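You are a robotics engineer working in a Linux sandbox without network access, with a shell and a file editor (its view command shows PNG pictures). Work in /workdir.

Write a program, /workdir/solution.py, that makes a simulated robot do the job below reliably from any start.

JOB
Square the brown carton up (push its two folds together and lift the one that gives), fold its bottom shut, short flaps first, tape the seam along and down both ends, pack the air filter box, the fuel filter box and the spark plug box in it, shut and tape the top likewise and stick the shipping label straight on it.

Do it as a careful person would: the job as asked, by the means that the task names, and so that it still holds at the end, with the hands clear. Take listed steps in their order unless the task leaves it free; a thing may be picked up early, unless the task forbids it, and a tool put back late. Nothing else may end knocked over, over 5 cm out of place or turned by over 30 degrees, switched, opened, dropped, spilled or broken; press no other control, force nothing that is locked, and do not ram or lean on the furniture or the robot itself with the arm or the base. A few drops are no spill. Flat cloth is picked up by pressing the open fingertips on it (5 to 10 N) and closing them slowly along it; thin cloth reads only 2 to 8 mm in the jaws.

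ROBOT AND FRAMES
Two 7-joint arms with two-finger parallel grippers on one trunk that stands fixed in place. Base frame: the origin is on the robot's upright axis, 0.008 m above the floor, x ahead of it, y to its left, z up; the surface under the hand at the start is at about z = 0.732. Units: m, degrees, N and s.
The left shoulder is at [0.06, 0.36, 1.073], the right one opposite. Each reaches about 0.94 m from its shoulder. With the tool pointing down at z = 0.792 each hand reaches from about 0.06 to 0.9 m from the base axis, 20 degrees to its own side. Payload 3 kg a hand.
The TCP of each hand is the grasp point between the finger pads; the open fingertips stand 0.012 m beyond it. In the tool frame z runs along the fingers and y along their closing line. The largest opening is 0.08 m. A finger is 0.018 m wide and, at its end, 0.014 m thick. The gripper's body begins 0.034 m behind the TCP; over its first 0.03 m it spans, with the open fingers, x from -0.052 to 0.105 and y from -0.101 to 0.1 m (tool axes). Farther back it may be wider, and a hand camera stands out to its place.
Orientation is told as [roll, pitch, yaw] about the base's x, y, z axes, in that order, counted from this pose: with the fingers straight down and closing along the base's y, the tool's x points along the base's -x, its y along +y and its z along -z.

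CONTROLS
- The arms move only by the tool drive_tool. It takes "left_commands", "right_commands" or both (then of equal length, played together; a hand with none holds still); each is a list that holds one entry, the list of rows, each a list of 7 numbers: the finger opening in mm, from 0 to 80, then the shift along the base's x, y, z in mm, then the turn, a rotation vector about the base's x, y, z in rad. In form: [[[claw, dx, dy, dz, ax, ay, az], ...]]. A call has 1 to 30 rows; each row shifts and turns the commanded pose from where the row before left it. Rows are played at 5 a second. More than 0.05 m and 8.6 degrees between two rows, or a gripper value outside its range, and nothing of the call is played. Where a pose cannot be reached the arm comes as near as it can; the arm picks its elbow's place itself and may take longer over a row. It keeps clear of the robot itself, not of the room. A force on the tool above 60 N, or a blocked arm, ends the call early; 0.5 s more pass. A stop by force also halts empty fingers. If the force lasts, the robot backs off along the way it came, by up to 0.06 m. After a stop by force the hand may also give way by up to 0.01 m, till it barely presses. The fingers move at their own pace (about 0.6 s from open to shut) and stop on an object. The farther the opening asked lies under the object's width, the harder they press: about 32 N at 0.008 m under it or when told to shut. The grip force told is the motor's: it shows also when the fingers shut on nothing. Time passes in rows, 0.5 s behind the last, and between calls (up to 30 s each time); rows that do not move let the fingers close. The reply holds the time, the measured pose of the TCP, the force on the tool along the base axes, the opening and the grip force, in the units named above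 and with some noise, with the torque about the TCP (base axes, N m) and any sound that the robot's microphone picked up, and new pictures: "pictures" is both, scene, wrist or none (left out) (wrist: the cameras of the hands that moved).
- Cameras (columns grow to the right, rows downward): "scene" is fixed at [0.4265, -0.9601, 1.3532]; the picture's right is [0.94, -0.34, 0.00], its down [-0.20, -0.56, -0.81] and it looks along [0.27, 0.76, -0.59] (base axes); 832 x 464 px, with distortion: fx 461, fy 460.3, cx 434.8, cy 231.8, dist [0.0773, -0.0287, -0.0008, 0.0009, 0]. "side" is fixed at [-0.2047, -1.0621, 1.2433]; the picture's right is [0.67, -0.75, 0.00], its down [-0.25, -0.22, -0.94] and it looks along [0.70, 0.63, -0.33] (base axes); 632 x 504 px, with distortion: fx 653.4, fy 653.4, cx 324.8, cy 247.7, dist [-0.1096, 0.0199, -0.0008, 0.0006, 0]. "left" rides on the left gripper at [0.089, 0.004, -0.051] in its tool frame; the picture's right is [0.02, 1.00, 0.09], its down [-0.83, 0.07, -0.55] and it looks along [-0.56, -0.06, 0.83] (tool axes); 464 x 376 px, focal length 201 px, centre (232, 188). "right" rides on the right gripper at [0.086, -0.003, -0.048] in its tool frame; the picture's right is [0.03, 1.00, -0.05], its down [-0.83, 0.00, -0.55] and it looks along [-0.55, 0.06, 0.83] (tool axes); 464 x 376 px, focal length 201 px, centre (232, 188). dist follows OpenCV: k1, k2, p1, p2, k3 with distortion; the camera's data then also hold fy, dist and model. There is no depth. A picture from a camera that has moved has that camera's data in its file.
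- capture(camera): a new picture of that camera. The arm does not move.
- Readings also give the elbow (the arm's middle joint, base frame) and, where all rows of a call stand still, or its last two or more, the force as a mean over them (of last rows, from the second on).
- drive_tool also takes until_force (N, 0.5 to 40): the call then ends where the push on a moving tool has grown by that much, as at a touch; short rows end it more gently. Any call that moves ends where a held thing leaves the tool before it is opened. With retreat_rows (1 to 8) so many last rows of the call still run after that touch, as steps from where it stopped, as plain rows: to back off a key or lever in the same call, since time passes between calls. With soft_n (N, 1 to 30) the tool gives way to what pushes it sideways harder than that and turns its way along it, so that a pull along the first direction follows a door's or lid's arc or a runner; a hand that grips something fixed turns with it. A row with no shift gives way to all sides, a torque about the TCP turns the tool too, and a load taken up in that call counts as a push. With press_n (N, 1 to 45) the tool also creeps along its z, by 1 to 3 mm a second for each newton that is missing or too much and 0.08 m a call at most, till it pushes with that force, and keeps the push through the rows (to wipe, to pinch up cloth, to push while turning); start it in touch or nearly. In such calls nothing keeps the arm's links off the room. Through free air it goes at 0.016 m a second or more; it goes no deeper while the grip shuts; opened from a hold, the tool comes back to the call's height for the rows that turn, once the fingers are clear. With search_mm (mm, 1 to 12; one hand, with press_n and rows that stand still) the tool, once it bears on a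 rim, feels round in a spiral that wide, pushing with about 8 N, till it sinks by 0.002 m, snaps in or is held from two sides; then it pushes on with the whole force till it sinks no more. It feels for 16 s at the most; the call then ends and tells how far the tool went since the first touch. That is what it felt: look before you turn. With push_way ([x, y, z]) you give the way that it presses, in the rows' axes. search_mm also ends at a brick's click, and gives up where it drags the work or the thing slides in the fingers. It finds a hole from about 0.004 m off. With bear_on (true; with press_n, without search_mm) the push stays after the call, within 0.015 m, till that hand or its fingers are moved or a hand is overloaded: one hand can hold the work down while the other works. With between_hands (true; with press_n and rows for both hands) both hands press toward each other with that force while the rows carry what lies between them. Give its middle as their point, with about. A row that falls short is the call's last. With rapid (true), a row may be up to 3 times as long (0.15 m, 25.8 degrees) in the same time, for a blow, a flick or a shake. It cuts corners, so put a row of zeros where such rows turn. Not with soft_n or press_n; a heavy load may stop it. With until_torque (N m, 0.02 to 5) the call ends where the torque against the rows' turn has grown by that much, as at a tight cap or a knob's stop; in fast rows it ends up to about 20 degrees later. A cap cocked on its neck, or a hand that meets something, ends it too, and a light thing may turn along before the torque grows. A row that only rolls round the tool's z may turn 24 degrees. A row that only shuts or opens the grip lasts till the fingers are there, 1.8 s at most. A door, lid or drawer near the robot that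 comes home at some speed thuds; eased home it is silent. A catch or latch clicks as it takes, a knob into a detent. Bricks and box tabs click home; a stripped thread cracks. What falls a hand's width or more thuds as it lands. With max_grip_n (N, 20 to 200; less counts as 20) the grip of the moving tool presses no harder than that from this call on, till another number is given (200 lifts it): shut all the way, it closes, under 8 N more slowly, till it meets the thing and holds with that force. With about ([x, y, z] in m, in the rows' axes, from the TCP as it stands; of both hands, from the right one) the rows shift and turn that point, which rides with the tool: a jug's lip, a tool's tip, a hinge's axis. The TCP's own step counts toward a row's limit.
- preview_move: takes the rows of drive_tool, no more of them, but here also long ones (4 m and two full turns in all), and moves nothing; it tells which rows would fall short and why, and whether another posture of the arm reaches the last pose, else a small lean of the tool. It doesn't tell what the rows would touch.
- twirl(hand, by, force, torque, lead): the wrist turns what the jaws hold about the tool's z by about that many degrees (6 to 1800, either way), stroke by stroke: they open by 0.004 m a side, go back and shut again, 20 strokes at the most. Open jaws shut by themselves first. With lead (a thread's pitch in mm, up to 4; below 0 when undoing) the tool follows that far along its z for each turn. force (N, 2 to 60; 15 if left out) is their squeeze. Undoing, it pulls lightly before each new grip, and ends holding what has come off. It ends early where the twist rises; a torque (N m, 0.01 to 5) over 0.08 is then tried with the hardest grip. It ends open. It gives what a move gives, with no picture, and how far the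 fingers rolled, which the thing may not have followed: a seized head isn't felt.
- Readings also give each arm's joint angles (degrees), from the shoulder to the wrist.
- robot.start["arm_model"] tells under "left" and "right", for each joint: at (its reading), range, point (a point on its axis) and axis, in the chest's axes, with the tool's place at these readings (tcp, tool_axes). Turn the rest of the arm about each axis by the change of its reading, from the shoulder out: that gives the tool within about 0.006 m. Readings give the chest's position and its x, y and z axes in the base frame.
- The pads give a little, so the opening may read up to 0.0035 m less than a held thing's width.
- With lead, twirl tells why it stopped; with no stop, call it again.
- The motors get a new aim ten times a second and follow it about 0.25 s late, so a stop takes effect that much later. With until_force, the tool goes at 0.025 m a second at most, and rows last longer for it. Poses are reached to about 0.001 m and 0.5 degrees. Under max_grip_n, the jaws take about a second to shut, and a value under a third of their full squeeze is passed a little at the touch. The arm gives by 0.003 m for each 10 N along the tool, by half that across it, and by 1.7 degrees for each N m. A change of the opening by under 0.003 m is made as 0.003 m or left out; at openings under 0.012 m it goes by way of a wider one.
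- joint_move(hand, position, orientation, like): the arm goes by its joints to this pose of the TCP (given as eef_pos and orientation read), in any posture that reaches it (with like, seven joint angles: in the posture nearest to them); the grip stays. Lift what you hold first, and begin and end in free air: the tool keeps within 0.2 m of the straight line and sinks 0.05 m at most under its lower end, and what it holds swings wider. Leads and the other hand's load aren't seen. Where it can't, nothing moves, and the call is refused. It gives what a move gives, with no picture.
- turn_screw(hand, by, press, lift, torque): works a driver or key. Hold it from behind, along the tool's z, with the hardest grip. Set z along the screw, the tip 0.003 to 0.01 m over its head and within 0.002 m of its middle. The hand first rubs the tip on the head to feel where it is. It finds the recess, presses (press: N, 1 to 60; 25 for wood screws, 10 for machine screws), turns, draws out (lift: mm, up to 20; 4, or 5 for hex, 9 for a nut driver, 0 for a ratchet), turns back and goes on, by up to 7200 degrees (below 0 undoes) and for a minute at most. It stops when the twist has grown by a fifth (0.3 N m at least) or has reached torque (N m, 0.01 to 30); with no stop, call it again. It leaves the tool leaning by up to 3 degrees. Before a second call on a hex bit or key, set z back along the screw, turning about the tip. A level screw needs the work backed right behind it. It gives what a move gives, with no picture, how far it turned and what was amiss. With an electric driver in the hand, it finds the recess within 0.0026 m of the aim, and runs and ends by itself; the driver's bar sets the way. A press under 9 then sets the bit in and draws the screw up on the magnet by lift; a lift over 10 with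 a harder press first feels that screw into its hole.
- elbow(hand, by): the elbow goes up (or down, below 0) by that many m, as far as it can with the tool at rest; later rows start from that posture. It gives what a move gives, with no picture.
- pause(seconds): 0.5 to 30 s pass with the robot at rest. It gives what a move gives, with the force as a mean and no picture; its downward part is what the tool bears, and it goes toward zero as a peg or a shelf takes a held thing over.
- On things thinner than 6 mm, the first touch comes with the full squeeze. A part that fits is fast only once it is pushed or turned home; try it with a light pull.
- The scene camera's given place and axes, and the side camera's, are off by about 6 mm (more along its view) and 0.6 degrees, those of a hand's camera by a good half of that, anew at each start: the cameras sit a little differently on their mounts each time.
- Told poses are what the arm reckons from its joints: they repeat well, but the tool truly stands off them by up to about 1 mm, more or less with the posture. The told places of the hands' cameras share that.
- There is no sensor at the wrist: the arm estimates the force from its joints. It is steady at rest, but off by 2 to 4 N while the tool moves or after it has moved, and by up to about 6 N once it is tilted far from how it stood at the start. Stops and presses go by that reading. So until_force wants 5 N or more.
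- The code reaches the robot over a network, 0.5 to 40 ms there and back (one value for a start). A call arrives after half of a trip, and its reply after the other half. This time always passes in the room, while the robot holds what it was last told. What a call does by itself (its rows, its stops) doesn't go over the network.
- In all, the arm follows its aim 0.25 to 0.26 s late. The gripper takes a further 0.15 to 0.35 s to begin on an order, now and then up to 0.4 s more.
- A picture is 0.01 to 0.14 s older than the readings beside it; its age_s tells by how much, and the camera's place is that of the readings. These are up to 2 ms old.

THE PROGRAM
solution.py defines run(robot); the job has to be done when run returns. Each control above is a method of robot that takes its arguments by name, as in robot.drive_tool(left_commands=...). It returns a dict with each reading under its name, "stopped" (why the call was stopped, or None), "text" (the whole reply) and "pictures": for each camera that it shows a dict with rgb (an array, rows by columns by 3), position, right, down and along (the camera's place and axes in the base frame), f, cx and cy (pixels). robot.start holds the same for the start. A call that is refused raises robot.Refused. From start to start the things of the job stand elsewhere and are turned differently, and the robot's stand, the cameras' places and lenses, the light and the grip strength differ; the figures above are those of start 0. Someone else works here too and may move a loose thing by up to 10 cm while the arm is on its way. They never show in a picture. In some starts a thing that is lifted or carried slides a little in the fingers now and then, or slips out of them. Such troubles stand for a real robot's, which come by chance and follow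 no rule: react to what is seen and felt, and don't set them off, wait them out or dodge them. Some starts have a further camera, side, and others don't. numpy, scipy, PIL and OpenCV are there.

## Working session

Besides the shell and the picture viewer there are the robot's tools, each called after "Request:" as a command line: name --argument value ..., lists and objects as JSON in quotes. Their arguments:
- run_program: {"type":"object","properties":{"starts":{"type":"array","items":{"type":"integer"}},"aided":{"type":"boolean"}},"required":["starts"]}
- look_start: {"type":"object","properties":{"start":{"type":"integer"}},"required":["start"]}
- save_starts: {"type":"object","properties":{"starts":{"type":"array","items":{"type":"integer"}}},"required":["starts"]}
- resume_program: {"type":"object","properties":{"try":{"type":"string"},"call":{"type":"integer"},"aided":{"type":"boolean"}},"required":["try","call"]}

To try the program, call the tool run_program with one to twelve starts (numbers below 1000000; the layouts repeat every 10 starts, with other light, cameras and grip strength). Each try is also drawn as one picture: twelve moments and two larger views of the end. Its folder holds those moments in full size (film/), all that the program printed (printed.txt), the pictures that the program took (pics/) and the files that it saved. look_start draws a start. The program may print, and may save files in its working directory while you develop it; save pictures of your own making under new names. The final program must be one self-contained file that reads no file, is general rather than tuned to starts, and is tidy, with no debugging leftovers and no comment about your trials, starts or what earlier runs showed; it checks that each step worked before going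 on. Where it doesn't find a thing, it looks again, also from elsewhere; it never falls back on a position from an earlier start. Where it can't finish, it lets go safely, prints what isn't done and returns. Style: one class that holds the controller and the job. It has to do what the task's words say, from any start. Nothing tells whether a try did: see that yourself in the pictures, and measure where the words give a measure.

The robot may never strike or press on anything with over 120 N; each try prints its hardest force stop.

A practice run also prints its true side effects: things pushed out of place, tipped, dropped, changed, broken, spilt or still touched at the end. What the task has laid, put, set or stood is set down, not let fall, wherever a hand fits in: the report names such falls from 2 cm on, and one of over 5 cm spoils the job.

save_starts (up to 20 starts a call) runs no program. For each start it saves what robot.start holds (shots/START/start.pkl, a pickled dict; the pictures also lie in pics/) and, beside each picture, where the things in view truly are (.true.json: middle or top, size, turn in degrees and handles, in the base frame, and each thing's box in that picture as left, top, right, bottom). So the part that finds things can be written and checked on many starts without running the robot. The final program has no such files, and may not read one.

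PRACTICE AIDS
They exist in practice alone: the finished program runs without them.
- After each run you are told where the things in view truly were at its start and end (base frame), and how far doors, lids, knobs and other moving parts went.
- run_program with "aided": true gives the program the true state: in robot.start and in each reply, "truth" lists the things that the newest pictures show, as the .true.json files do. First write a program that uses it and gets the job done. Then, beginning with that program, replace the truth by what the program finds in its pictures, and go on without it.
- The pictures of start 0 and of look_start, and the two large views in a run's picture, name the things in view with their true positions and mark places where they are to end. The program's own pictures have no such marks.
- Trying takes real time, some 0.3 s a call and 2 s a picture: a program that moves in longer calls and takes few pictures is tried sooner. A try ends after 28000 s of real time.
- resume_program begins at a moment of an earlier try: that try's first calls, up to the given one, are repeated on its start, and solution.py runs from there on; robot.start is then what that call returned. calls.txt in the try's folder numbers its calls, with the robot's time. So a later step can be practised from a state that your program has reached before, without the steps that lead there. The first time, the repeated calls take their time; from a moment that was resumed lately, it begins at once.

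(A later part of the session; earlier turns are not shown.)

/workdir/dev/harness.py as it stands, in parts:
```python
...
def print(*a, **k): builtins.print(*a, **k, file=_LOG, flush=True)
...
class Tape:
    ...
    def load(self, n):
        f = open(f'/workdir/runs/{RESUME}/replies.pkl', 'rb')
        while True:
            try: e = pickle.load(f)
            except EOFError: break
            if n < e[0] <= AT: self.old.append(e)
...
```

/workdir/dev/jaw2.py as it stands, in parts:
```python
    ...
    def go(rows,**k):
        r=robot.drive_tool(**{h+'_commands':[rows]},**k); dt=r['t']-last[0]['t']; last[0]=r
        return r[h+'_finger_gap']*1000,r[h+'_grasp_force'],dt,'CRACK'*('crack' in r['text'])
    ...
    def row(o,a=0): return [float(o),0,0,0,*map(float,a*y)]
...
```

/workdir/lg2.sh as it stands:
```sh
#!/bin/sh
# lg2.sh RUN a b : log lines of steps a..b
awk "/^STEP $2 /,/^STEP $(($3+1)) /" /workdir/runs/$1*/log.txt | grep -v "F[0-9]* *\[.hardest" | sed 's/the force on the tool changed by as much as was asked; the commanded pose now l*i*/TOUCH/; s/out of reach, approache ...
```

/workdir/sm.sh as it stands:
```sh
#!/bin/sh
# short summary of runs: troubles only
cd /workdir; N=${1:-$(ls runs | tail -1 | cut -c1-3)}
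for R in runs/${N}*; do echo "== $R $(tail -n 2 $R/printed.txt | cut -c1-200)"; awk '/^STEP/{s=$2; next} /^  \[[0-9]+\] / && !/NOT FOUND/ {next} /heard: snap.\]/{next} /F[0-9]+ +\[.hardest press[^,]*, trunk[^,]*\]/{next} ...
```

Request:
run_program --starts '[200,201]'

```text
start 200: the program ran to its end; ended at 1185 s after 597 calls; force stops 0; side effects: air filter box broken; picture: runs/146_start200/film.png
truly, at the start (base frame, m): brown carton middle [0.66, -0.335, 0.734], turned -97.0 degrees; air filter box middle [0.63, -0.12, 0.751], turned -107.0 degrees; brown carton inside top [0.615, -0.33, 0.81], turned -97.0 degrees; fuel filter box middle [0.738, -0.162, 0.751], turned 170.0 degrees; spark plug box middle [0.693, 0.0, 0.745], turned 77.0 degrees; shipping label middle [0.796, -0.023, 0.807], turned -119.0 degrees; brown carton front bottom flap middle [0.571, -0.324, 0.734], turned to 0.0 degrees (shut 90.0, open 0.0); brown carton back bottom flap middle [0.553, -0.473, 0.743], turned to 0.0 degrees (shut 90.0, open 0.0); brown carton left bottom flap middle [0.58, -0.29, 0.74], turned to 0.0 degrees (shut 90.0, open 0.0); brown carton right bottom flap middle [0.552, -0.508, 0.736], turned to -0.0 degrees (shut 90.0, open 0.0); brown carton left wall middle [0.664, -0.301, 0.74], turned to 2.0 degrees (shut 90.0, open 0.0); brown carton back wall middle [0.641, -0.484, 0.743], turned to 178.0 degrees (shut 90.0, open 0.0); label feeder middle [0.819, -0.035, 0.769], turned -119.0 degrees; brown carton right wall middle [0.636, -0.519, 0.736], turned to 2.0 degrees (shut 90.0, open 0.0); brown carton left top flap middle [0.748, -0.311, 0.74], turned to 0.0 degrees (shut 90.0, open 0.0); brown carton front top flap middle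 [0.748, -0.347, 0.734], turned to 0.0 degrees (shut 90.0, open 0.0)
truly, at the end (base frame, m): brown carton middle [0.621, -0.226, 0.784], turned 174.0 degrees; air filter box middle [0.63, -0.168, 0.754], turned -95.0 degrees; brown carton inside top [0.629, -0.15, 0.74], turned 174.0 degrees; fuel filter box middle [0.661, 0.168, 0.751], turned 170.0 degrees; spark plug box middle [0.574, -0.127, 0.752], turned -98.0 degrees; shipping label middle [0.796, -0.023, 0.807], turned -119.0 degrees; brown carton right top flap middle [0.515, -0.139, 0.869], turned to 0.1 degrees (shut 90.0, open 0.0); brown carton front top flap middle [0.618, -0.256, 0.859], turned to -51.3 degrees (shut 90.0, open 0.0); brown carton right wall middle [0.515, -0.138, 0.784], turned to 87.5 degrees (shut 90.0, open 0.0); brown carton back top flap middle [0.633, -0.044, 0.859], turned to -50.7 degrees (shut 90.0, open 0.0); brown carton left top flap middle [0.738, -0.161, 0.869], turned to -1.5 degrees (shut 90.0, open 0.0); brown carton right bottom flap middle [0.553, -0.141, 0.738], turned to 89.9 degrees (shut 90.0, open 0.0); brown carton back wall middle [0.63, -0.073, 0.784], turned to 92.5 degrees (shut 90.0, open 0.0); brown carton front bottom flap middle [0.625, -0.188, 0.734], turned to 90.2 degrees (shut 90.0, open 0.0); brown carton left wall middle [0.737, -0.161, 0.784], turned to 87.5 degrees (shut 90.0, open 0.0); brown carton back bottom flap middle [0.627, -0.111, 0.734], turned to 90.2 degrees (shut 90.0, open 0.0)
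truly, parts that move: brown carton front bottom flap turns from 90 (shut) to 0 (open) degrees: 0 at the start, -88 to 90.4 on the way, 90.2 at the end; brown carton back bottom flap turns from 90 (shut) to 0 (open) degrees: 0 at the start, -86.8 to 90.4 on the way, 90.2 at the end; brown carton left bottom flap turns from 90 (shut) to 0 (open) degrees: 0 at the start, 0 to 154.2 on the way, 90.8 at the end; brown carton right bottom flap turns from 90 (shut) to 0 (open) degrees: -0 at the start, -0 to 149.7 on the way, 89.9 at the end; brown carton left wall turns from 90 (shut) to 0 (open) degrees: 2 at the start, 2 to 135 on the way, 87.5 at the end; brown carton back wall turns from 90 (shut) to 0 (open) degrees: 178 at the start, 45 to 178 on the way, 92.5 at the end; brown carton right wall turns from 90 (shut) to 0 (open) degrees: 2 at the start, 2 to 135 on the way, 87.5 at the end; brown carton left top flap turns from 90 (shut) to 0 (open) degrees: 0 at the start, -1.5 to 0 on the way, -1.5 at the end
pack: the air filter box does not lie well in the carton
pack: the air filter box cannot be got at
pack: the air filter box cannot be got at
pack: the air filter box cannot be got at
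Not done: packing the air filter box, packing the fuel filter box, folding the short top flaps, folding the long top flaps, taping the top, making way to the label, peeling the label off, sticking it on, pressing it down, putting the tape gun back

start 201: the program ran to its end; ended at 1396 s after 655 calls; force stops 0; side effects: none; picture: runs/146_start201/film.png
truly, at the start (base frame, m): brown carton middle [0.755, -0.373, 0.745], turned -107.0 degrees; air filter box middle [0.618, -0.2, 0.762], turned 130.0 degrees; brown carton inside top [0.712, -0.359, 0.822], turned -107.0 degrees; fuel filter box middle [0.798, -0.079, 0.762], turned -23.0 degrees; spark plug box middle [0.736, -0.163, 0.757], turned -96.0 degrees; shipping label middle [0.918, -0.122, 0.819], turned -97.0 degrees; brown carton back bottom flap middle [0.626, -0.489, 0.754], turned to 0.0 degrees (shut 90.0, open 0.0); brown carton right bottom flap middle [0.619, -0.524, 0.748], turned to -0.0 degrees (shut 90.0, open 0.0); brown carton front bottom flap middle [0.67, -0.346, 0.745], turned to 0.0 degrees (shut 90.0, open 0.0); brown carton back wall middle [0.71, -0.516, 0.754], turned to 178.0 degrees (shut 90.0, open 0.0); brown carton right wall middle [0.7, -0.55, 0.748], turned to 2.0 degrees (shut 90.0, open 0.0); brown carton left bottom flap middle [0.684, -0.314, 0.752], turned to 0.0 degrees (shut 90.0, open 0.0); brown carton left wall middle [0.766, -0.339, 0.752], turned to 2.0 degrees (shut 90.0, open 0.0); red tape gun middle [0.675, -0.723, 0.773], turned 14.0 degrees; brown carton back top flap middle [0.795, -0.542, 0.754], turned to 0.0 degrees (shut 90.0, open 0.0)
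truly, at the end (base frame, m): brown carton middle [0.666, -0.013, 0.796], turned 173.0 degrees; air filter box middle [0.678, 0.046, 0.766], turned 83.0 degrees; brown carton inside top [0.675, 0.063, 0.751], turned 173.0 degrees; fuel filter box middle [0.679, 0.047, 0.803], turned -97.0 degrees; spark plug box middle [0.624, 0.085, 0.764], turned -98.0 degrees; shipping label middle [0.676, 0.088, 0.848], turned -97.0 degrees; brown carton right top flap middle [0.601, 0.073, 0.84], turned to 93.7 degrees (shut 90.0, open 0.0); brown carton right wall middle [0.563, 0.077, 0.796], turned to 88.7 degrees (shut 90.0, open 0.0); brown carton back top flap middle [0.677, 0.102, 0.846], turned to 90.4 degrees (shut 90.0, open 0.0); brown carton back wall middle [0.681, 0.14, 0.796], turned to 91.3 degrees (shut 90.0, open 0.0)
truly, parts that move: brown carton back bottom flap turns from 90 (shut) to 0 (open) degrees: 0 at the start, -88.4 to 90.4 on the way, 90 at the end; brown carton right bottom flap turns from 90 (shut) to 0 (open) degrees: -0 at the start, -0 to 148.1 on the way, 89.7 at the end; brown carton front bottom flap turns from 90 (shut) to 0 (open) degrees: 0 at the start, -88.7 to 90.5 on the way, 90 at the end; brown carton back wall turns from 90 (shut) to 0 (open) degrees: 178 at the start, 45.1 to 178 on the way, 91.3 at the end; brown carton right wall turns from 90 (shut) to 0 (open) degrees: 2 at the start, 2 to 134.9 on the way, 88.7 at the end; brown carton left bottom flap turns from 90 (shut) to 0 (open) degrees: 0 at the start, 0 to 155.4 on the way, 91.5 at the end; brown carton left wall turns from 90 (shut) to 0 (open) degrees: 2 at the start, 2 to 134.9 on the way, 88.7 at the end; brown carton back top flap turns from 90 (shut) to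 0 (open) degrees: 0 at the start, -88 to 90.5 on the way, 90.4 at the end
The carton is packed, taped and labelled.
```

```bash
cd /workdir; ./build.sh 0 13 - 4; sed -n 342,400p src/h_job.py
```

```text
                self.clamp_carton(-Y, ON_SIDE, begin, (roll, roll - 90), height, self.work_place, end)
                self.middle = middle
                self.note('carton', self.work_place, form)
                self.find('carton')

    def in_carton_frame(self, name):
        return (corners(self.boxes[name][0]) - self.frames['carton'][0]) @ self.frames['carton'][1]

    def packing_path(self, name, hand, grip):
        under = self.boxes['air filter box'][0][2][2] * 2 if name == 'fuel filter box' else 0.005
        facing = (PACKING_OFFSET - abs(grip[0][0])) * X, turn(Z, 180 * (grip[1][0, 0] < 0))
        return [within(within(self.frames['carton'], pose), within(facing, opened(grip, self.aimed[hand][2])))
                for pose in packing_poses(name, hand, 2 * CARD + under)]

    def stowed(self, name):
        """Whether a box lies in the carton, under its rim, clear of the short flaps' swing and of the next box's place."""
        x, _, z = self.in_carton_frame(name).T
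        depth = LID + SHORT_CREASE - z
        return (self.in_carton(self.frames[name][0]) and depth.min() > 0 and np.hypot(END_WALL - np.abs(x), depth).min() > FLAP - 0.012
                and (name != 'spark plug box' or x.max() < -0.028))

    def spread_fingers(self, hand, path):
        """Makes room at the end of a path into the carton by opening the empty fingers there."""
        if not self.move({hand: [opened(point, 0) for point in path]}, step=0.01, until_force=9):
            self.move({hand: [opened(path[-1], opening) for opening in (*range(14, 71, 7), 50)]})
        self.move({hand: [opened(path[1], 50), opened(path[0], 80)]}, step=0.015)

    def pack(self, name):
        def bias(hand, grip, _):
            fits = abs(grip[1][2, 2] + cos(PACKING_LEAN)) < 0.01
            return easiest(hand, self.packing_path(name, hand, grip))[1].max() if fits else np.inf

        self.find('carton')
        self.find(name)
        if self.stowed(name) and self.handiness(name, self.frames[name]) > IMPOSSIBLE:
            return
        if self.stances[name] or not self.in_carton(self.frames[name][0]):
            self.park(name, 1.5)
        self.bring_carton(self.work_place)
        hand = self.take(name, lambda: self.best_grip(name, bias))
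        grip = self.held[hand][1]
        self.travel(hand, self.packing_path(name, hand, grip))
        self.find('carton', [self.picture(hand)])
        path = self.packing_path(name, hand, grip)
        self.travel(hand, path)
        if self.move({hand: path}, step=0.01, swing=3, until_force=9) and apart(self.aimed[hand], path[-1]) > 0.012:
            raise RuntimeError(f'the {name} met something on its way in')
        self.let_go(hand, 2000 * self.boxes[name][0][2][1] + 11)
        self.note(name, self.resting(name, place_of(within(self.aimed[hand], inverse(grip)))))
        self.move({hand: [opened(shifted(point, 0.025 * Z), self.aimed[hand][2]) for point in path[:0:-1]]}, step=0.01, swing=4)
        self.move({hand: [opened(path[0], 80)]})
        self.find(name, [self.picture(hand)])
        if name == 'spark plug box' and -0.032 < self.in_carton_frame(name)[:, 0].max() < -0.009:
            self.spread_fingers(hand, self.packing_path('air filter box', hand, grip))
            self.find(name, [self.picture(hand)])
        if not self.stowed(name):
            raise RuntimeError(f'the {name} does not lie well in the carton')

    def label_place(self):
```

Request:
run_program --starts '[200]' --aided true

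```text
start 200: the program ran to its end; ended at 1040 s after 518 calls; force stops 0; side effects: none; picture: runs/147_start200/film.png
truly, at the start (base frame, m): brown carton middle [0.66, -0.335, 0.734], turned -97.0 degrees; air filter box middle [0.63, -0.12, 0.751], turned -107.0 degrees; brown carton inside top [0.615, -0.33, 0.81], turned -97.0 degrees; fuel filter box middle [0.738, -0.162, 0.751], turned 170.0 degrees; spark plug box middle [0.693, 0.0, 0.745], turned 77.0 degrees; shipping label middle [0.796, -0.023, 0.807], turned -119.0 degrees; brown carton front bottom flap middle [0.571, -0.324, 0.734], turned to 0.0 degrees (shut 90.0, open 0.0); brown carton back bottom flap middle [0.553, -0.473, 0.743], turned to 0.0 degrees (shut 90.0, open 0.0); brown carton left bottom flap middle [0.58, -0.29, 0.74], turned to 0.0 degrees (shut 90.0, open 0.0); brown carton right bottom flap middle [0.552, -0.508, 0.736], turned to -0.0 degrees (shut 90.0, open 0.0); brown carton left wall middle [0.664, -0.301, 0.74], turned to 2.0 degrees (shut 90.0, open 0.0); brown carton back wall middle [0.641, -0.484, 0.743], turned to 178.0 degrees (shut 90.0, open 0.0); label feeder middle [0.819, -0.035, 0.769], turned -119.0 degrees; brown carton right wall middle [0.636, -0.519, 0.736], turned to 2.0 degrees (shut 90.0, open 0.0); brown carton left top flap middle [0.748, -0.311, 0.74], turned to 0.0 degrees (shut 90.0, open 0.0); brown carton front top flap middle [0.748, -0.347, 0.734], turned to 0.0 degrees (shut 90.0, open 0.0)
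truly, at the end (base frame, m): brown carton middle [0.62, -0.226, 0.784], turned 174.0 degrees; air filter box middle [0.631, -0.166, 0.754], turned -95.0 degrees; brown carton inside top [0.628, -0.15, 0.74], turned 174.0 degrees; fuel filter box middle [0.662, 0.143, 0.751], turned 171.0 degrees; spark plug box middle [0.575, -0.128, 0.752], turned 83.0 degrees; shipping label middle [0.796, -0.023, 0.807], turned -119.0 degrees; brown carton front top flap middle [0.618, -0.256, 0.859], turned to -51.5 degrees (shut 90.0, open 0.0); brown carton right top flap middle [0.514, -0.139, 0.869], turned to 0.0 degrees (shut 90.0, open 0.0); brown carton left top flap middle [0.738, -0.16, 0.869], turned to -1.5 degrees (shut 90.0, open 0.0); brown carton back top flap middle [0.634, -0.043, 0.859], turned to -50.6 degrees (shut 90.0, open 0.0); brown carton back wall middle [0.631, -0.073, 0.784], turned to 91.7 degrees (shut 90.0, open 0.0); brown carton right wall middle [0.514, -0.138, 0.784], turned to 88.3 degrees (shut 90.0, open 0.0); brown carton left wall middle [0.737, -0.16, 0.784], turned to 88.3 degrees (shut 90.0, open 0.0); brown carton front bottom flap middle [0.624, -0.188, 0.734], turned to 90.2 degrees (shut 90.0, open 0.0); brown carton back bottom flap middle [0.627, -0.111, 0.734], turned to 90.2 degrees (shut 90.0, open 0.0); brown carton right bottom flap middle [0.553, -0.141, 0.738], turned to 89.9 degrees (shut 90.0, open 0.0)
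truly, parts that move: brown carton front bottom flap turns from 90 (shut) to 0 (open) degrees: 0 at the start, -87.5 to 90.4 on the way, 90.2 at the end; brown carton back bottom flap turns from 90 (shut) to 0 (open) degrees: 0 at the start, -86.5 to 90.4 on the way, 90.2 at the end; brown carton left bottom flap turns from 90 (shut) to 0 (open) degrees: 0 at the start, 0 to 152.1 on the way, 89.9 at the end; brown carton right bottom flap turns from 90 (shut) to 0 (open) degrees: -0 at the start, -0 to 149.3 on the way, 89.9 at the end; brown carton left wall turns from 90 (shut) to 0 (open) degrees: 2 at the start, 2 to 135 on the way, 88.3 at the end; brown carton back wall turns from 90 (shut) to 0 (open) degrees: 178 at the start, 45 to 178 on the way, 91.7 at the end; brown carton right wall turns from 90 (shut) to 0 (open) degrees: 2 at the start, 2 to 135 on the way, 88.3 at the end; brown carton left top flap turns from 90 (shut) to 0 (open) degrees: 0 at the start, -1.5 to 0 on the way, -1.5 at the end
```

```bash
cd /workdir && ./sm.sh 147 | grep -v elbow | cut -c1-160; python3 dev/gs.py 147; python3 - <<'E'
import pickle
for r in pickle.load(open('/tmp/gs.pkl','rb')):
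    print(r['run'][-3:],r['n'],r['h'],'k%.0f'%r['full'],' '.join('%.1f>%.1f/%.1f%s'%(*s[:3],'s'*int(s[3]>1.95)) for s in r['steps']),'Fmin %.1f Fmed %.1f'%(r['Fmin'],r['Fmed']))
L=[l.split() for l in open('/workdir/runs/146_start200/calls.txt') if l[0].isdigit()]
t=[float(l[1]) for l in L]
for a,b in((45,150),(430,540)): print(' '.join((L[i][0]+':' if i%10==0 else '')+(L[i][3][0] if L[i][3]!='drive_tool' else '%.1f'%(t[i]-t[i-1])) for i in range(a,b)))
E
W=170 ./lg2.sh 147 13 13; ls runs/146_start200/pics | grep png | tail -45 | tr '\n' ' '
```

```text
== runs/147_start200 
13:END (call 518, t 1040, cpu 40)
5
200 66 l k24 58.0>52.9/0.0 58.0>52.0/0.1 58.0>51.3/0.4 57.3>50.8/1.1 58.0>50.8/2.0 57.7>50.4/3.5 Fmin 3.4 Fmed 3.5
200 507 l k24 57.0>52.9/0.1 57.0>52.0/0.1 57.0>51.3/0.3 57.3>50.8/1.9 58.0>50.6/1.7 57.7>50.6/2.3 Fmin 1.8 Fmed 2.3
200 94 r k24 45.1>40.0/0.1 45.1>39.1/0.2 45.3>38.9/1.8 44.9>38.9/2.2 44.9>38.4/3.5 Fmin 3.3 Fmed 3.6
200 159 r k24 32.0>26.9/0.1 32.0>26.2/0.7 32.2>26.0/2.2 32.0>25.5/3.7 Fmin 3.4 Fmed 4.0
200 469 r k24 32.0>26.9/0.1 32.0>26.2/0.3 32.2>26.0/2.0 32.2>25.8/3.3 Fmin 2.9 Fmed 3.5
j c j c j 51:c 1.1 1.8 c 1.6 1.7 1.3 1.7 1.3 1.7 61:1.6 1.7 1.5 1.7 1.5 2.3 1.3 1.7 1.5 1.7 71:1.6 1.7 1.3 1.7 1.5 1.7 1.6 1.7 1.5 1.9 81:1.5 1.9 1.6 1.9 1.1 1.3 3.8 1.2 2.2 1.5 91:1.3 c j c j c j j c 1.5 101:1.7 c 1.6 1.7 1.3 1.8 1.3 1.7 1.9 1.7 111:1.4 1.7 1.1 1.2 3.7 1.3 2.1 1.5 1.3 c 121:j j j c j c j c 1.5 1.7 131:c 1.6 1.0 1.3 1.0 c 1.1 1.7 2.0 1.6 141:1.2 2.1 1.1 2.1 2.6 1.5 c j c j
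431:5.5 3.9 1.7 j 1.4 c 1.5 j 1.3 c 441:j 2.0 j 1.7 c c 2.6 5.3 3.9 1.4 451:j 1.3 c 1.2 j 1.3 c j j 0.9 461:c c 6.4 p 3.3 j c j c 0.9 471:c 0.7 c j c j c j j c 481:2.2 1.7 c 1.6 1.7 1.3 1.7 1.6 1.7 1.1 491:1.7 6.5 c 0.8 8.7 1.5 2.8 1.1 c j 501:j c j c j c j c j c 511:2.1 1.7 c 1.6 1.7 1.3 1.8 1.5 1.7 1.7 521:1.7 1.6 1.7 1.3 1.7 1.5 1.7 1.6 1.7 1.5 531:1.7 1.3 1.7 1.6 1.7 1.3 1.7 1.1 j 1.6
STEP 13 packing the air filter box (call 481, t 979, cpu 39)
 [486] carton v[484, 486] [0.89] [ 0.622 -0.149 -4.785] [ 91.9 -49.5 -1.3 -51.4 0.7] true th 88.3 at [ 1.3 -0.5 51.4] yaw -0.3 tilt 0.1 flaps [-52, 0, -51, 0]
 [490] air fi v[488, 490] [0.89] [ 0.756 0.145 -106.875] [0.94] true at [ 0.2 0.9 18.1] yaw -0.1 scale 0.936 tilt 0
 [492] air fi v[492] [1.0] [ 0.756 0.143 -106.977] [0.94] true at [-0.9 0.3 18.1] yaw -0.0 scale 0.936 tilt 0
 [512] carton v[512] [0.9] [ 0.623 -0.15 -4.958] [ 91.8 -55.6 -0.3 -51.4 -1.5] true th 88.3 at [ 0. 0.1 51.4] yaw -0.1 tilt 0.0 flaps [-52, 0, -51, 0]
 [514] release air 51.5 gap 50.6 F 2.0
 [518] air fi v[518] [0.97] [ 0.63 -0.164 -95.124] [0.94] true at [ 2. 1. 14.3] yaw 0.1 scale 0.936 tilt 0
END (call 518, t 1040, cpu 40)
475_right.png 483_left.png 487_right.png 492_left.png 493_right.png 500_left.png 505_right.png 509_left.png 510_right.png 515_left.png 517_right.png 519_left.png 521_right.png 524_left.png 526_right.png 529_right.png 532_right.png 542_right.png 548_right.png 551_left.png 554_right.png 556_left.png 558_right.png 560_left.png 563_left.png 593_left.png 599_left.png 603_left.png 605_right.png 607_left.png 609_right.png 611_left.png 614_right.png 618_left.png 622_right.png 624_left.png 626_right.png 628_left.png 631_right.png 635_left.png 638_right.png 640_left.png 642_right.png 644_left.png 647_right.png 
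```

```bash
cd /workdir; python3 - <<'E'
s=open('dev/jaw2.py').read()
s=s[:s.index('    W=so-6')]+'''    print('start',so,s[h+'_grasp_force'])
    reached=so
    for i in range(60):
        g=go([row(57.5)]*3,max_grip_n=200)[0]
        N=g-round(g-reached+2); M=min(reached,N+2.3)+.4
        r,F,dt,c=go([row(N,.01),row(N,.01),row(M,-.02)]+[row(M)]*3)
        if i==0 or dt>1.95 or not 2.5<F<5.5: print(i,'%.1f>%.1f,%.1f:%.1f/%.1f(%.1f)%s'%(g,N,M,r,F,dt,c))
        if c: break
'''
open('solution.py','w').write(s)
E
```

```text
(no output)
```

Request:
resume_program --try "146_start200" --call 64

```text
start 200: the program ran to its end; ended at 134 s after 2 calls; force stops 0; side effects: air filter box broken; picture: runs/148_start200/film.png
truly, at the start (base frame, m): brown carton middle [0.66, -0.335, 0.734], turned -97.0 degrees; air filter box middle [0.63, -0.12, 0.751], turned -107.0 degrees; brown carton inside top [0.615, -0.33, 0.81], turned -97.0 degrees; fuel filter box middle [0.738, -0.162, 0.751], turned 170.0 degrees; spark plug box middle [0.693, 0.0, 0.745], turned 77.0 degrees; shipping label middle [0.796, -0.023, 0.807], turned -119.0 degrees; brown carton front bottom flap middle [0.571, -0.324, 0.734], turned to 0.0 degrees (shut 90.0, open 0.0); brown carton back bottom flap middle [0.553, -0.473, 0.743], turned to 0.0 degrees (shut 90.0, open 0.0); brown carton left bottom flap middle [0.58, -0.29, 0.74], turned to 0.0 degrees (shut 90.0, open 0.0); brown carton right bottom flap middle [0.552, -0.508, 0.736], turned to -0.0 degrees (shut 90.0, open 0.0); brown carton left wall middle [0.664, -0.301, 0.74], turned to 2.0 degrees (shut 90.0, open 0.0); brown carton back wall middle [0.641, -0.484, 0.743], turned to 178.0 degrees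 (shut 90.0, open 0.0); label feeder middle [0.819, -0.035, 0.769], turned -119.0 degrees; brown carton right wall middle [0.636, -0.519, 0.736], turned to 2.0 degrees (shut 90.0, open 0.0); brown carton left top flap middle [0.748, -0.311, 0.74], turned to 0.0 degrees (shut 90.0, open 0.0); brown carton front top flap middle [0.748, -0.347, 0.734], turned to 0.0 degrees (shut 90.0, open 0.0)
truly, at the end (base frame, m): brown carton middle [0.66, -0.335, 0.734], turned -97.0 degrees; air filter box middle [0.629, -0.12, 0.751], turned -107.0 degrees; brown carton inside top [0.615, -0.33, 0.81], turned -97.0 degrees; fuel filter box middle [0.738, -0.162, 0.751], turned 170.0 degrees; spark plug box middle [0.693, 0.0, 0.745], turned 77.0 degrees; shipping label middle [0.796, -0.023, 0.807], turned -119.0 degrees; brown carton left bottom flap middle [0.58, -0.29, 0.74], turned to 0.0 degrees (shut 90.0, open 0.0); brown carton left wall middle [0.664, -0.301, 0.74], turned to 2.0 degrees (shut 90.0, open 0.0); label feeder middle [0.819, -0.035, 0.769], turned -119.0 degrees; brown carton front bottom flap middle [0.571, -0.324, 0.734], turned to 0.0 degrees (shut 90.0, open 0.0); brown carton left top flap middle [0.748, -0.311, 0.74], turned to 0.0 degrees (shut 90.0, open 0.0); brown carton front top flap middle [0.748, -0.347, 0.734], turned to 0.0 degrees (shut 90.0, open 0.0); brown carton back bottom flap middle [0.553, -0.473, 0.743], turned to 0.0 degrees (shut 90.0, open 0.0); brown carton back wall middle [0.641, -0.484, 0.743], turned to 178.0 degrees (shut 90.0, open 0.0); brown carton right bottom flap middle [0.552, -0.508, 0.736], turned to -0.0 degrees (shut 90.0, open 0.0); brown carton right wall middle [0.636, -0.519, 0.736], turned to 2.0 degrees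 (shut 90.0, open 0.0)
truly, parts that move: brown carton front bottom flap turns from 90 (shut) to 0 (open) degrees: 0 at the start, 0 to 0 on the way, 0 at the end; brown carton back bottom flap turns from 90 (shut) to 0 (open) degrees: 0 at the start, 0 to 0 on the way, 0 at the end; brown carton left bottom flap turns from 90 (shut) to 0 (open) degrees: 0 at the start, 0 to 0 on the way, 0 at the end; brown carton right bottom flap turns from 90 (shut) to 0 (open) degrees: -0 at the start, -0 to -0 on the way, -0 at the end; brown carton left wall turns from 90 (shut) to 0 (open) degrees: 2 at the start, 2 to 2 on the way, 2 at the end; brown carton back wall turns from 90 (shut) to 0 (open) degrees: 178 at the start, 178 to 178 on the way, 178 at the end; brown carton right wall turns from 90 (shut) to 0 (open) degrees: 2 at the start, 2 to 2 on the way, 2 at the end; brown carton left top flap turns from 90 (shut) to 0 (open) degrees: 0 at the start, 0 to 0 on the way, 0 at the end
start 50.6 2.1
0 57.7>48.7,51.0:50.8/0.0(2.2)CRACK
```

```bash
cd /workdir && python3 - <<'E'
s=open('solution.py').read()
s=s[:s.index('    for i in range(60)')]+'''    for bite,ease in ((2,.9),(2,1.3),(1,.75),(1,1.1),(-2,3.75)):
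      print('bite',bite,'ease',ease); Fs=[]
      for i in range(25):
        g=go([row(57.5+(bite<0)*2)]*3,max_grip_n=200)[0]
        N=g-round(g-reached+bite); M=N+bite+ease
        r,F,dt,c=go([row(N,.01),row(N,.01),row(M,-.02)]+[row(M)]*3); Fs.append(F)
        if i==0 or dt>1.95 or c or abs(r-r0)>.5: print(i,'%.1f>%.1f,%.1f:%.1f/%.1f(%.1f)%s'%(g,N,M,r,F,dt,c),'then %.1f/%.1f'%go([row(M,.02),row(M,-.02)]*2)[:2])
        if i==0: r0=r
        if c: return
      print(np.round(np.percentile(Fs,[0,20,50,100]),1))
'''
open('solution.py','w').write(s)
E
```

```text
(no output)
```

Request:
resume_program --try "146_start200" --call 64

```text
start 200: the program ran to its end; ended at 190 s after 38 calls; force stops 0; side effects: air filter box broken; picture: runs/149_start200/film.png
truly, at the start (base frame, m): brown carton middle [0.66, -0.335, 0.734], turned -97.0 degrees; air filter box middle [0.63, -0.12, 0.751], turned -107.0 degrees; brown carton inside top [0.615, -0.33, 0.81], turned -97.0 degrees; fuel filter box middle [0.738, -0.162, 0.751], turned 170.0 degrees; spark plug box middle [0.693, 0.0, 0.745], turned 77.0 degrees; shipping label middle [0.796, -0.023, 0.807], turned -119.0 degrees; brown carton front bottom flap middle [0.571, -0.324, 0.734], turned to 0.0 degrees (shut 90.0, open 0.0); brown carton back bottom flap middle [0.553, -0.473, 0.743], turned to 0.0 degrees (shut 90.0, open 0.0); brown carton left bottom flap middle [0.58, -0.29, 0.74], turned to 0.0 degrees (shut 90.0, open 0.0); brown carton right bottom flap middle [0.552, -0.508, 0.736], turned to -0.0 degrees (shut 90.0, open 0.0); brown carton left wall middle [0.664, -0.301, 0.74], turned to 2.0 degrees (shut 90.0, open 0.0); brown carton back wall middle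 [0.641, -0.484, 0.743], turned to 178.0 degrees (shut 90.0, open 0.0); label feeder middle [0.819, -0.035, 0.769], turned -119.0 degrees; brown carton right wall middle [0.636, -0.519, 0.736], turned to 2.0 degrees (shut 90.0, open 0.0); brown carton left top flap middle [0.748, -0.311, 0.74], turned to 0.0 degrees (shut 90.0, open 0.0); brown carton front top flap middle [0.748, -0.347, 0.734], turned to 0.0 degrees (shut 90.0, open 0.0)
truly, at the end (base frame, m): brown carton middle [0.66, -0.335, 0.734], turned -97.0 degrees; air filter box middle [0.628, -0.121, 0.751], turned -108.0 degrees; brown carton inside top [0.615, -0.33, 0.81], turned -97.0 degrees; fuel filter box middle [0.738, -0.162, 0.751], turned 170.0 degrees; spark plug box middle [0.693, 0.0, 0.745], turned 77.0 degrees; shipping label middle [0.796, -0.023, 0.807], turned -119.0 degrees; brown carton left bottom flap middle [0.58, -0.29, 0.74], turned to 0.0 degrees (shut 90.0, open 0.0); brown carton left wall middle [0.664, -0.301, 0.74], turned to 2.0 degrees (shut 90.0, open 0.0); label feeder middle [0.819, -0.035, 0.769], turned -119.0 degrees; brown carton front bottom flap middle [0.571, -0.324, 0.734], turned to 0.0 degrees (shut 90.0, open 0.0); brown carton left top flap middle [0.748, -0.311, 0.74], turned to 0.0 degrees (shut 90.0, open 0.0); brown carton front top flap middle [0.748, -0.347, 0.734], turned to 0.0 degrees (shut 90.0, open 0.0); brown carton back bottom flap middle [0.553, -0.473, 0.743], turned to 0.0 degrees (shut 90.0, open 0.0); brown carton back wall middle [0.641, -0.484, 0.743], turned to 178.0 degrees (shut 90.0, open 0.0); brown carton right bottom flap middle [0.552, -0.508, 0.736], turned to -0.0 degrees (shut 90.0, open 0.0); brown carton right wall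 middle [0.636, -0.519, 0.736], turned to 2.0 degrees (shut 90.0, open 0.0)
truly, parts that move: brown carton front bottom flap turns from 90 (shut) to 0 (open) degrees: 0 at the start, 0 to 0 on the way, 0 at the end; brown carton back bottom flap turns from 90 (shut) to 0 (open) degrees: 0 at the start, 0 to 0 on the way, 0 at the end; brown carton left bottom flap turns from 90 (shut) to 0 (open) degrees: 0 at the start, 0 to 0 on the way, 0 at the end; brown carton right bottom flap turns from 90 (shut) to 0 (open) degrees: -0 at the start, -0 to -0 on the way, -0 at the end; brown carton left wall turns from 90 (shut) to 0 (open) degrees: 2 at the start, 2 to 2 on the way, 2 at the end; brown carton back wall turns from 90 (shut) to 0 (open) degrees: 178 at the start, 178 to 178 on the way, 178 at the end; brown carton right wall turns from 90 (shut) to 0 (open) degrees: 2 at the start, 2 to 2 on the way, 2 at the end; brown carton left top flap turns from 90 (shut) to 0 (open) degrees: 0 at the start, 0 to 0 on the way, 0 at the end
start 50.6 2.1
bite 2 ease 0.9
0 57.7>48.7,51.6:50.4/3.7(1.7) then 50.4/3.8
7 57.3>48.3,51.2:51.3/0.3(1.7) then 51.3/0.3
12 57.3>48.3,51.2:51.3/0.3(1.7) then 51.3/0.2
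16 57.3>48.3,51.2:51.5/0.1(1.7)CRACK then 51.5/0.1
```

```bash
cd /workdir && ls src && wc -l src/*.py && grep -n "def " src/g_handling.py
```

```text
a_base.py
b_paths.py
c_vision.py
d_control.py
e_seeing.py
f_planning.py
g_handling.py
h_job.py
   248 src/a_base.py
   210 src/b_paths.py
   322 src/c_vision.py
   194 src/d_control.py
   275 src/e_seeing.py
   165 src/f_planning.py
   203 src/g_handling.py
   525 src/h_job.py
  2142 total
4:    def touch(self, hand, way, force=6):
11:    def grip_gently(self, hand, width):
29:    def reach_for(self, name, choose):
52:    def take(self, name, choose):
68:    def best_grip(self, name, bias):
76:    def put(self, hand, frame):
84:    def leave(self, hand, frame):
93:    def let_go(self, hand, opening):
97:    def drag(self, name, goal, presses, force):
118:    def draw_near(self, name):
128:    def relocate(self, name, frame):
129:        def bias(hand, grip, _):
134:    def flip_gun(self):
138:        def reluctance(place):
155:    def park(self, name, tolerance=0.8):
174:    def clear_away(self, name):
178:    def back_off(self):
194:    def attempt(self, step, *arguments, tries=4):
```

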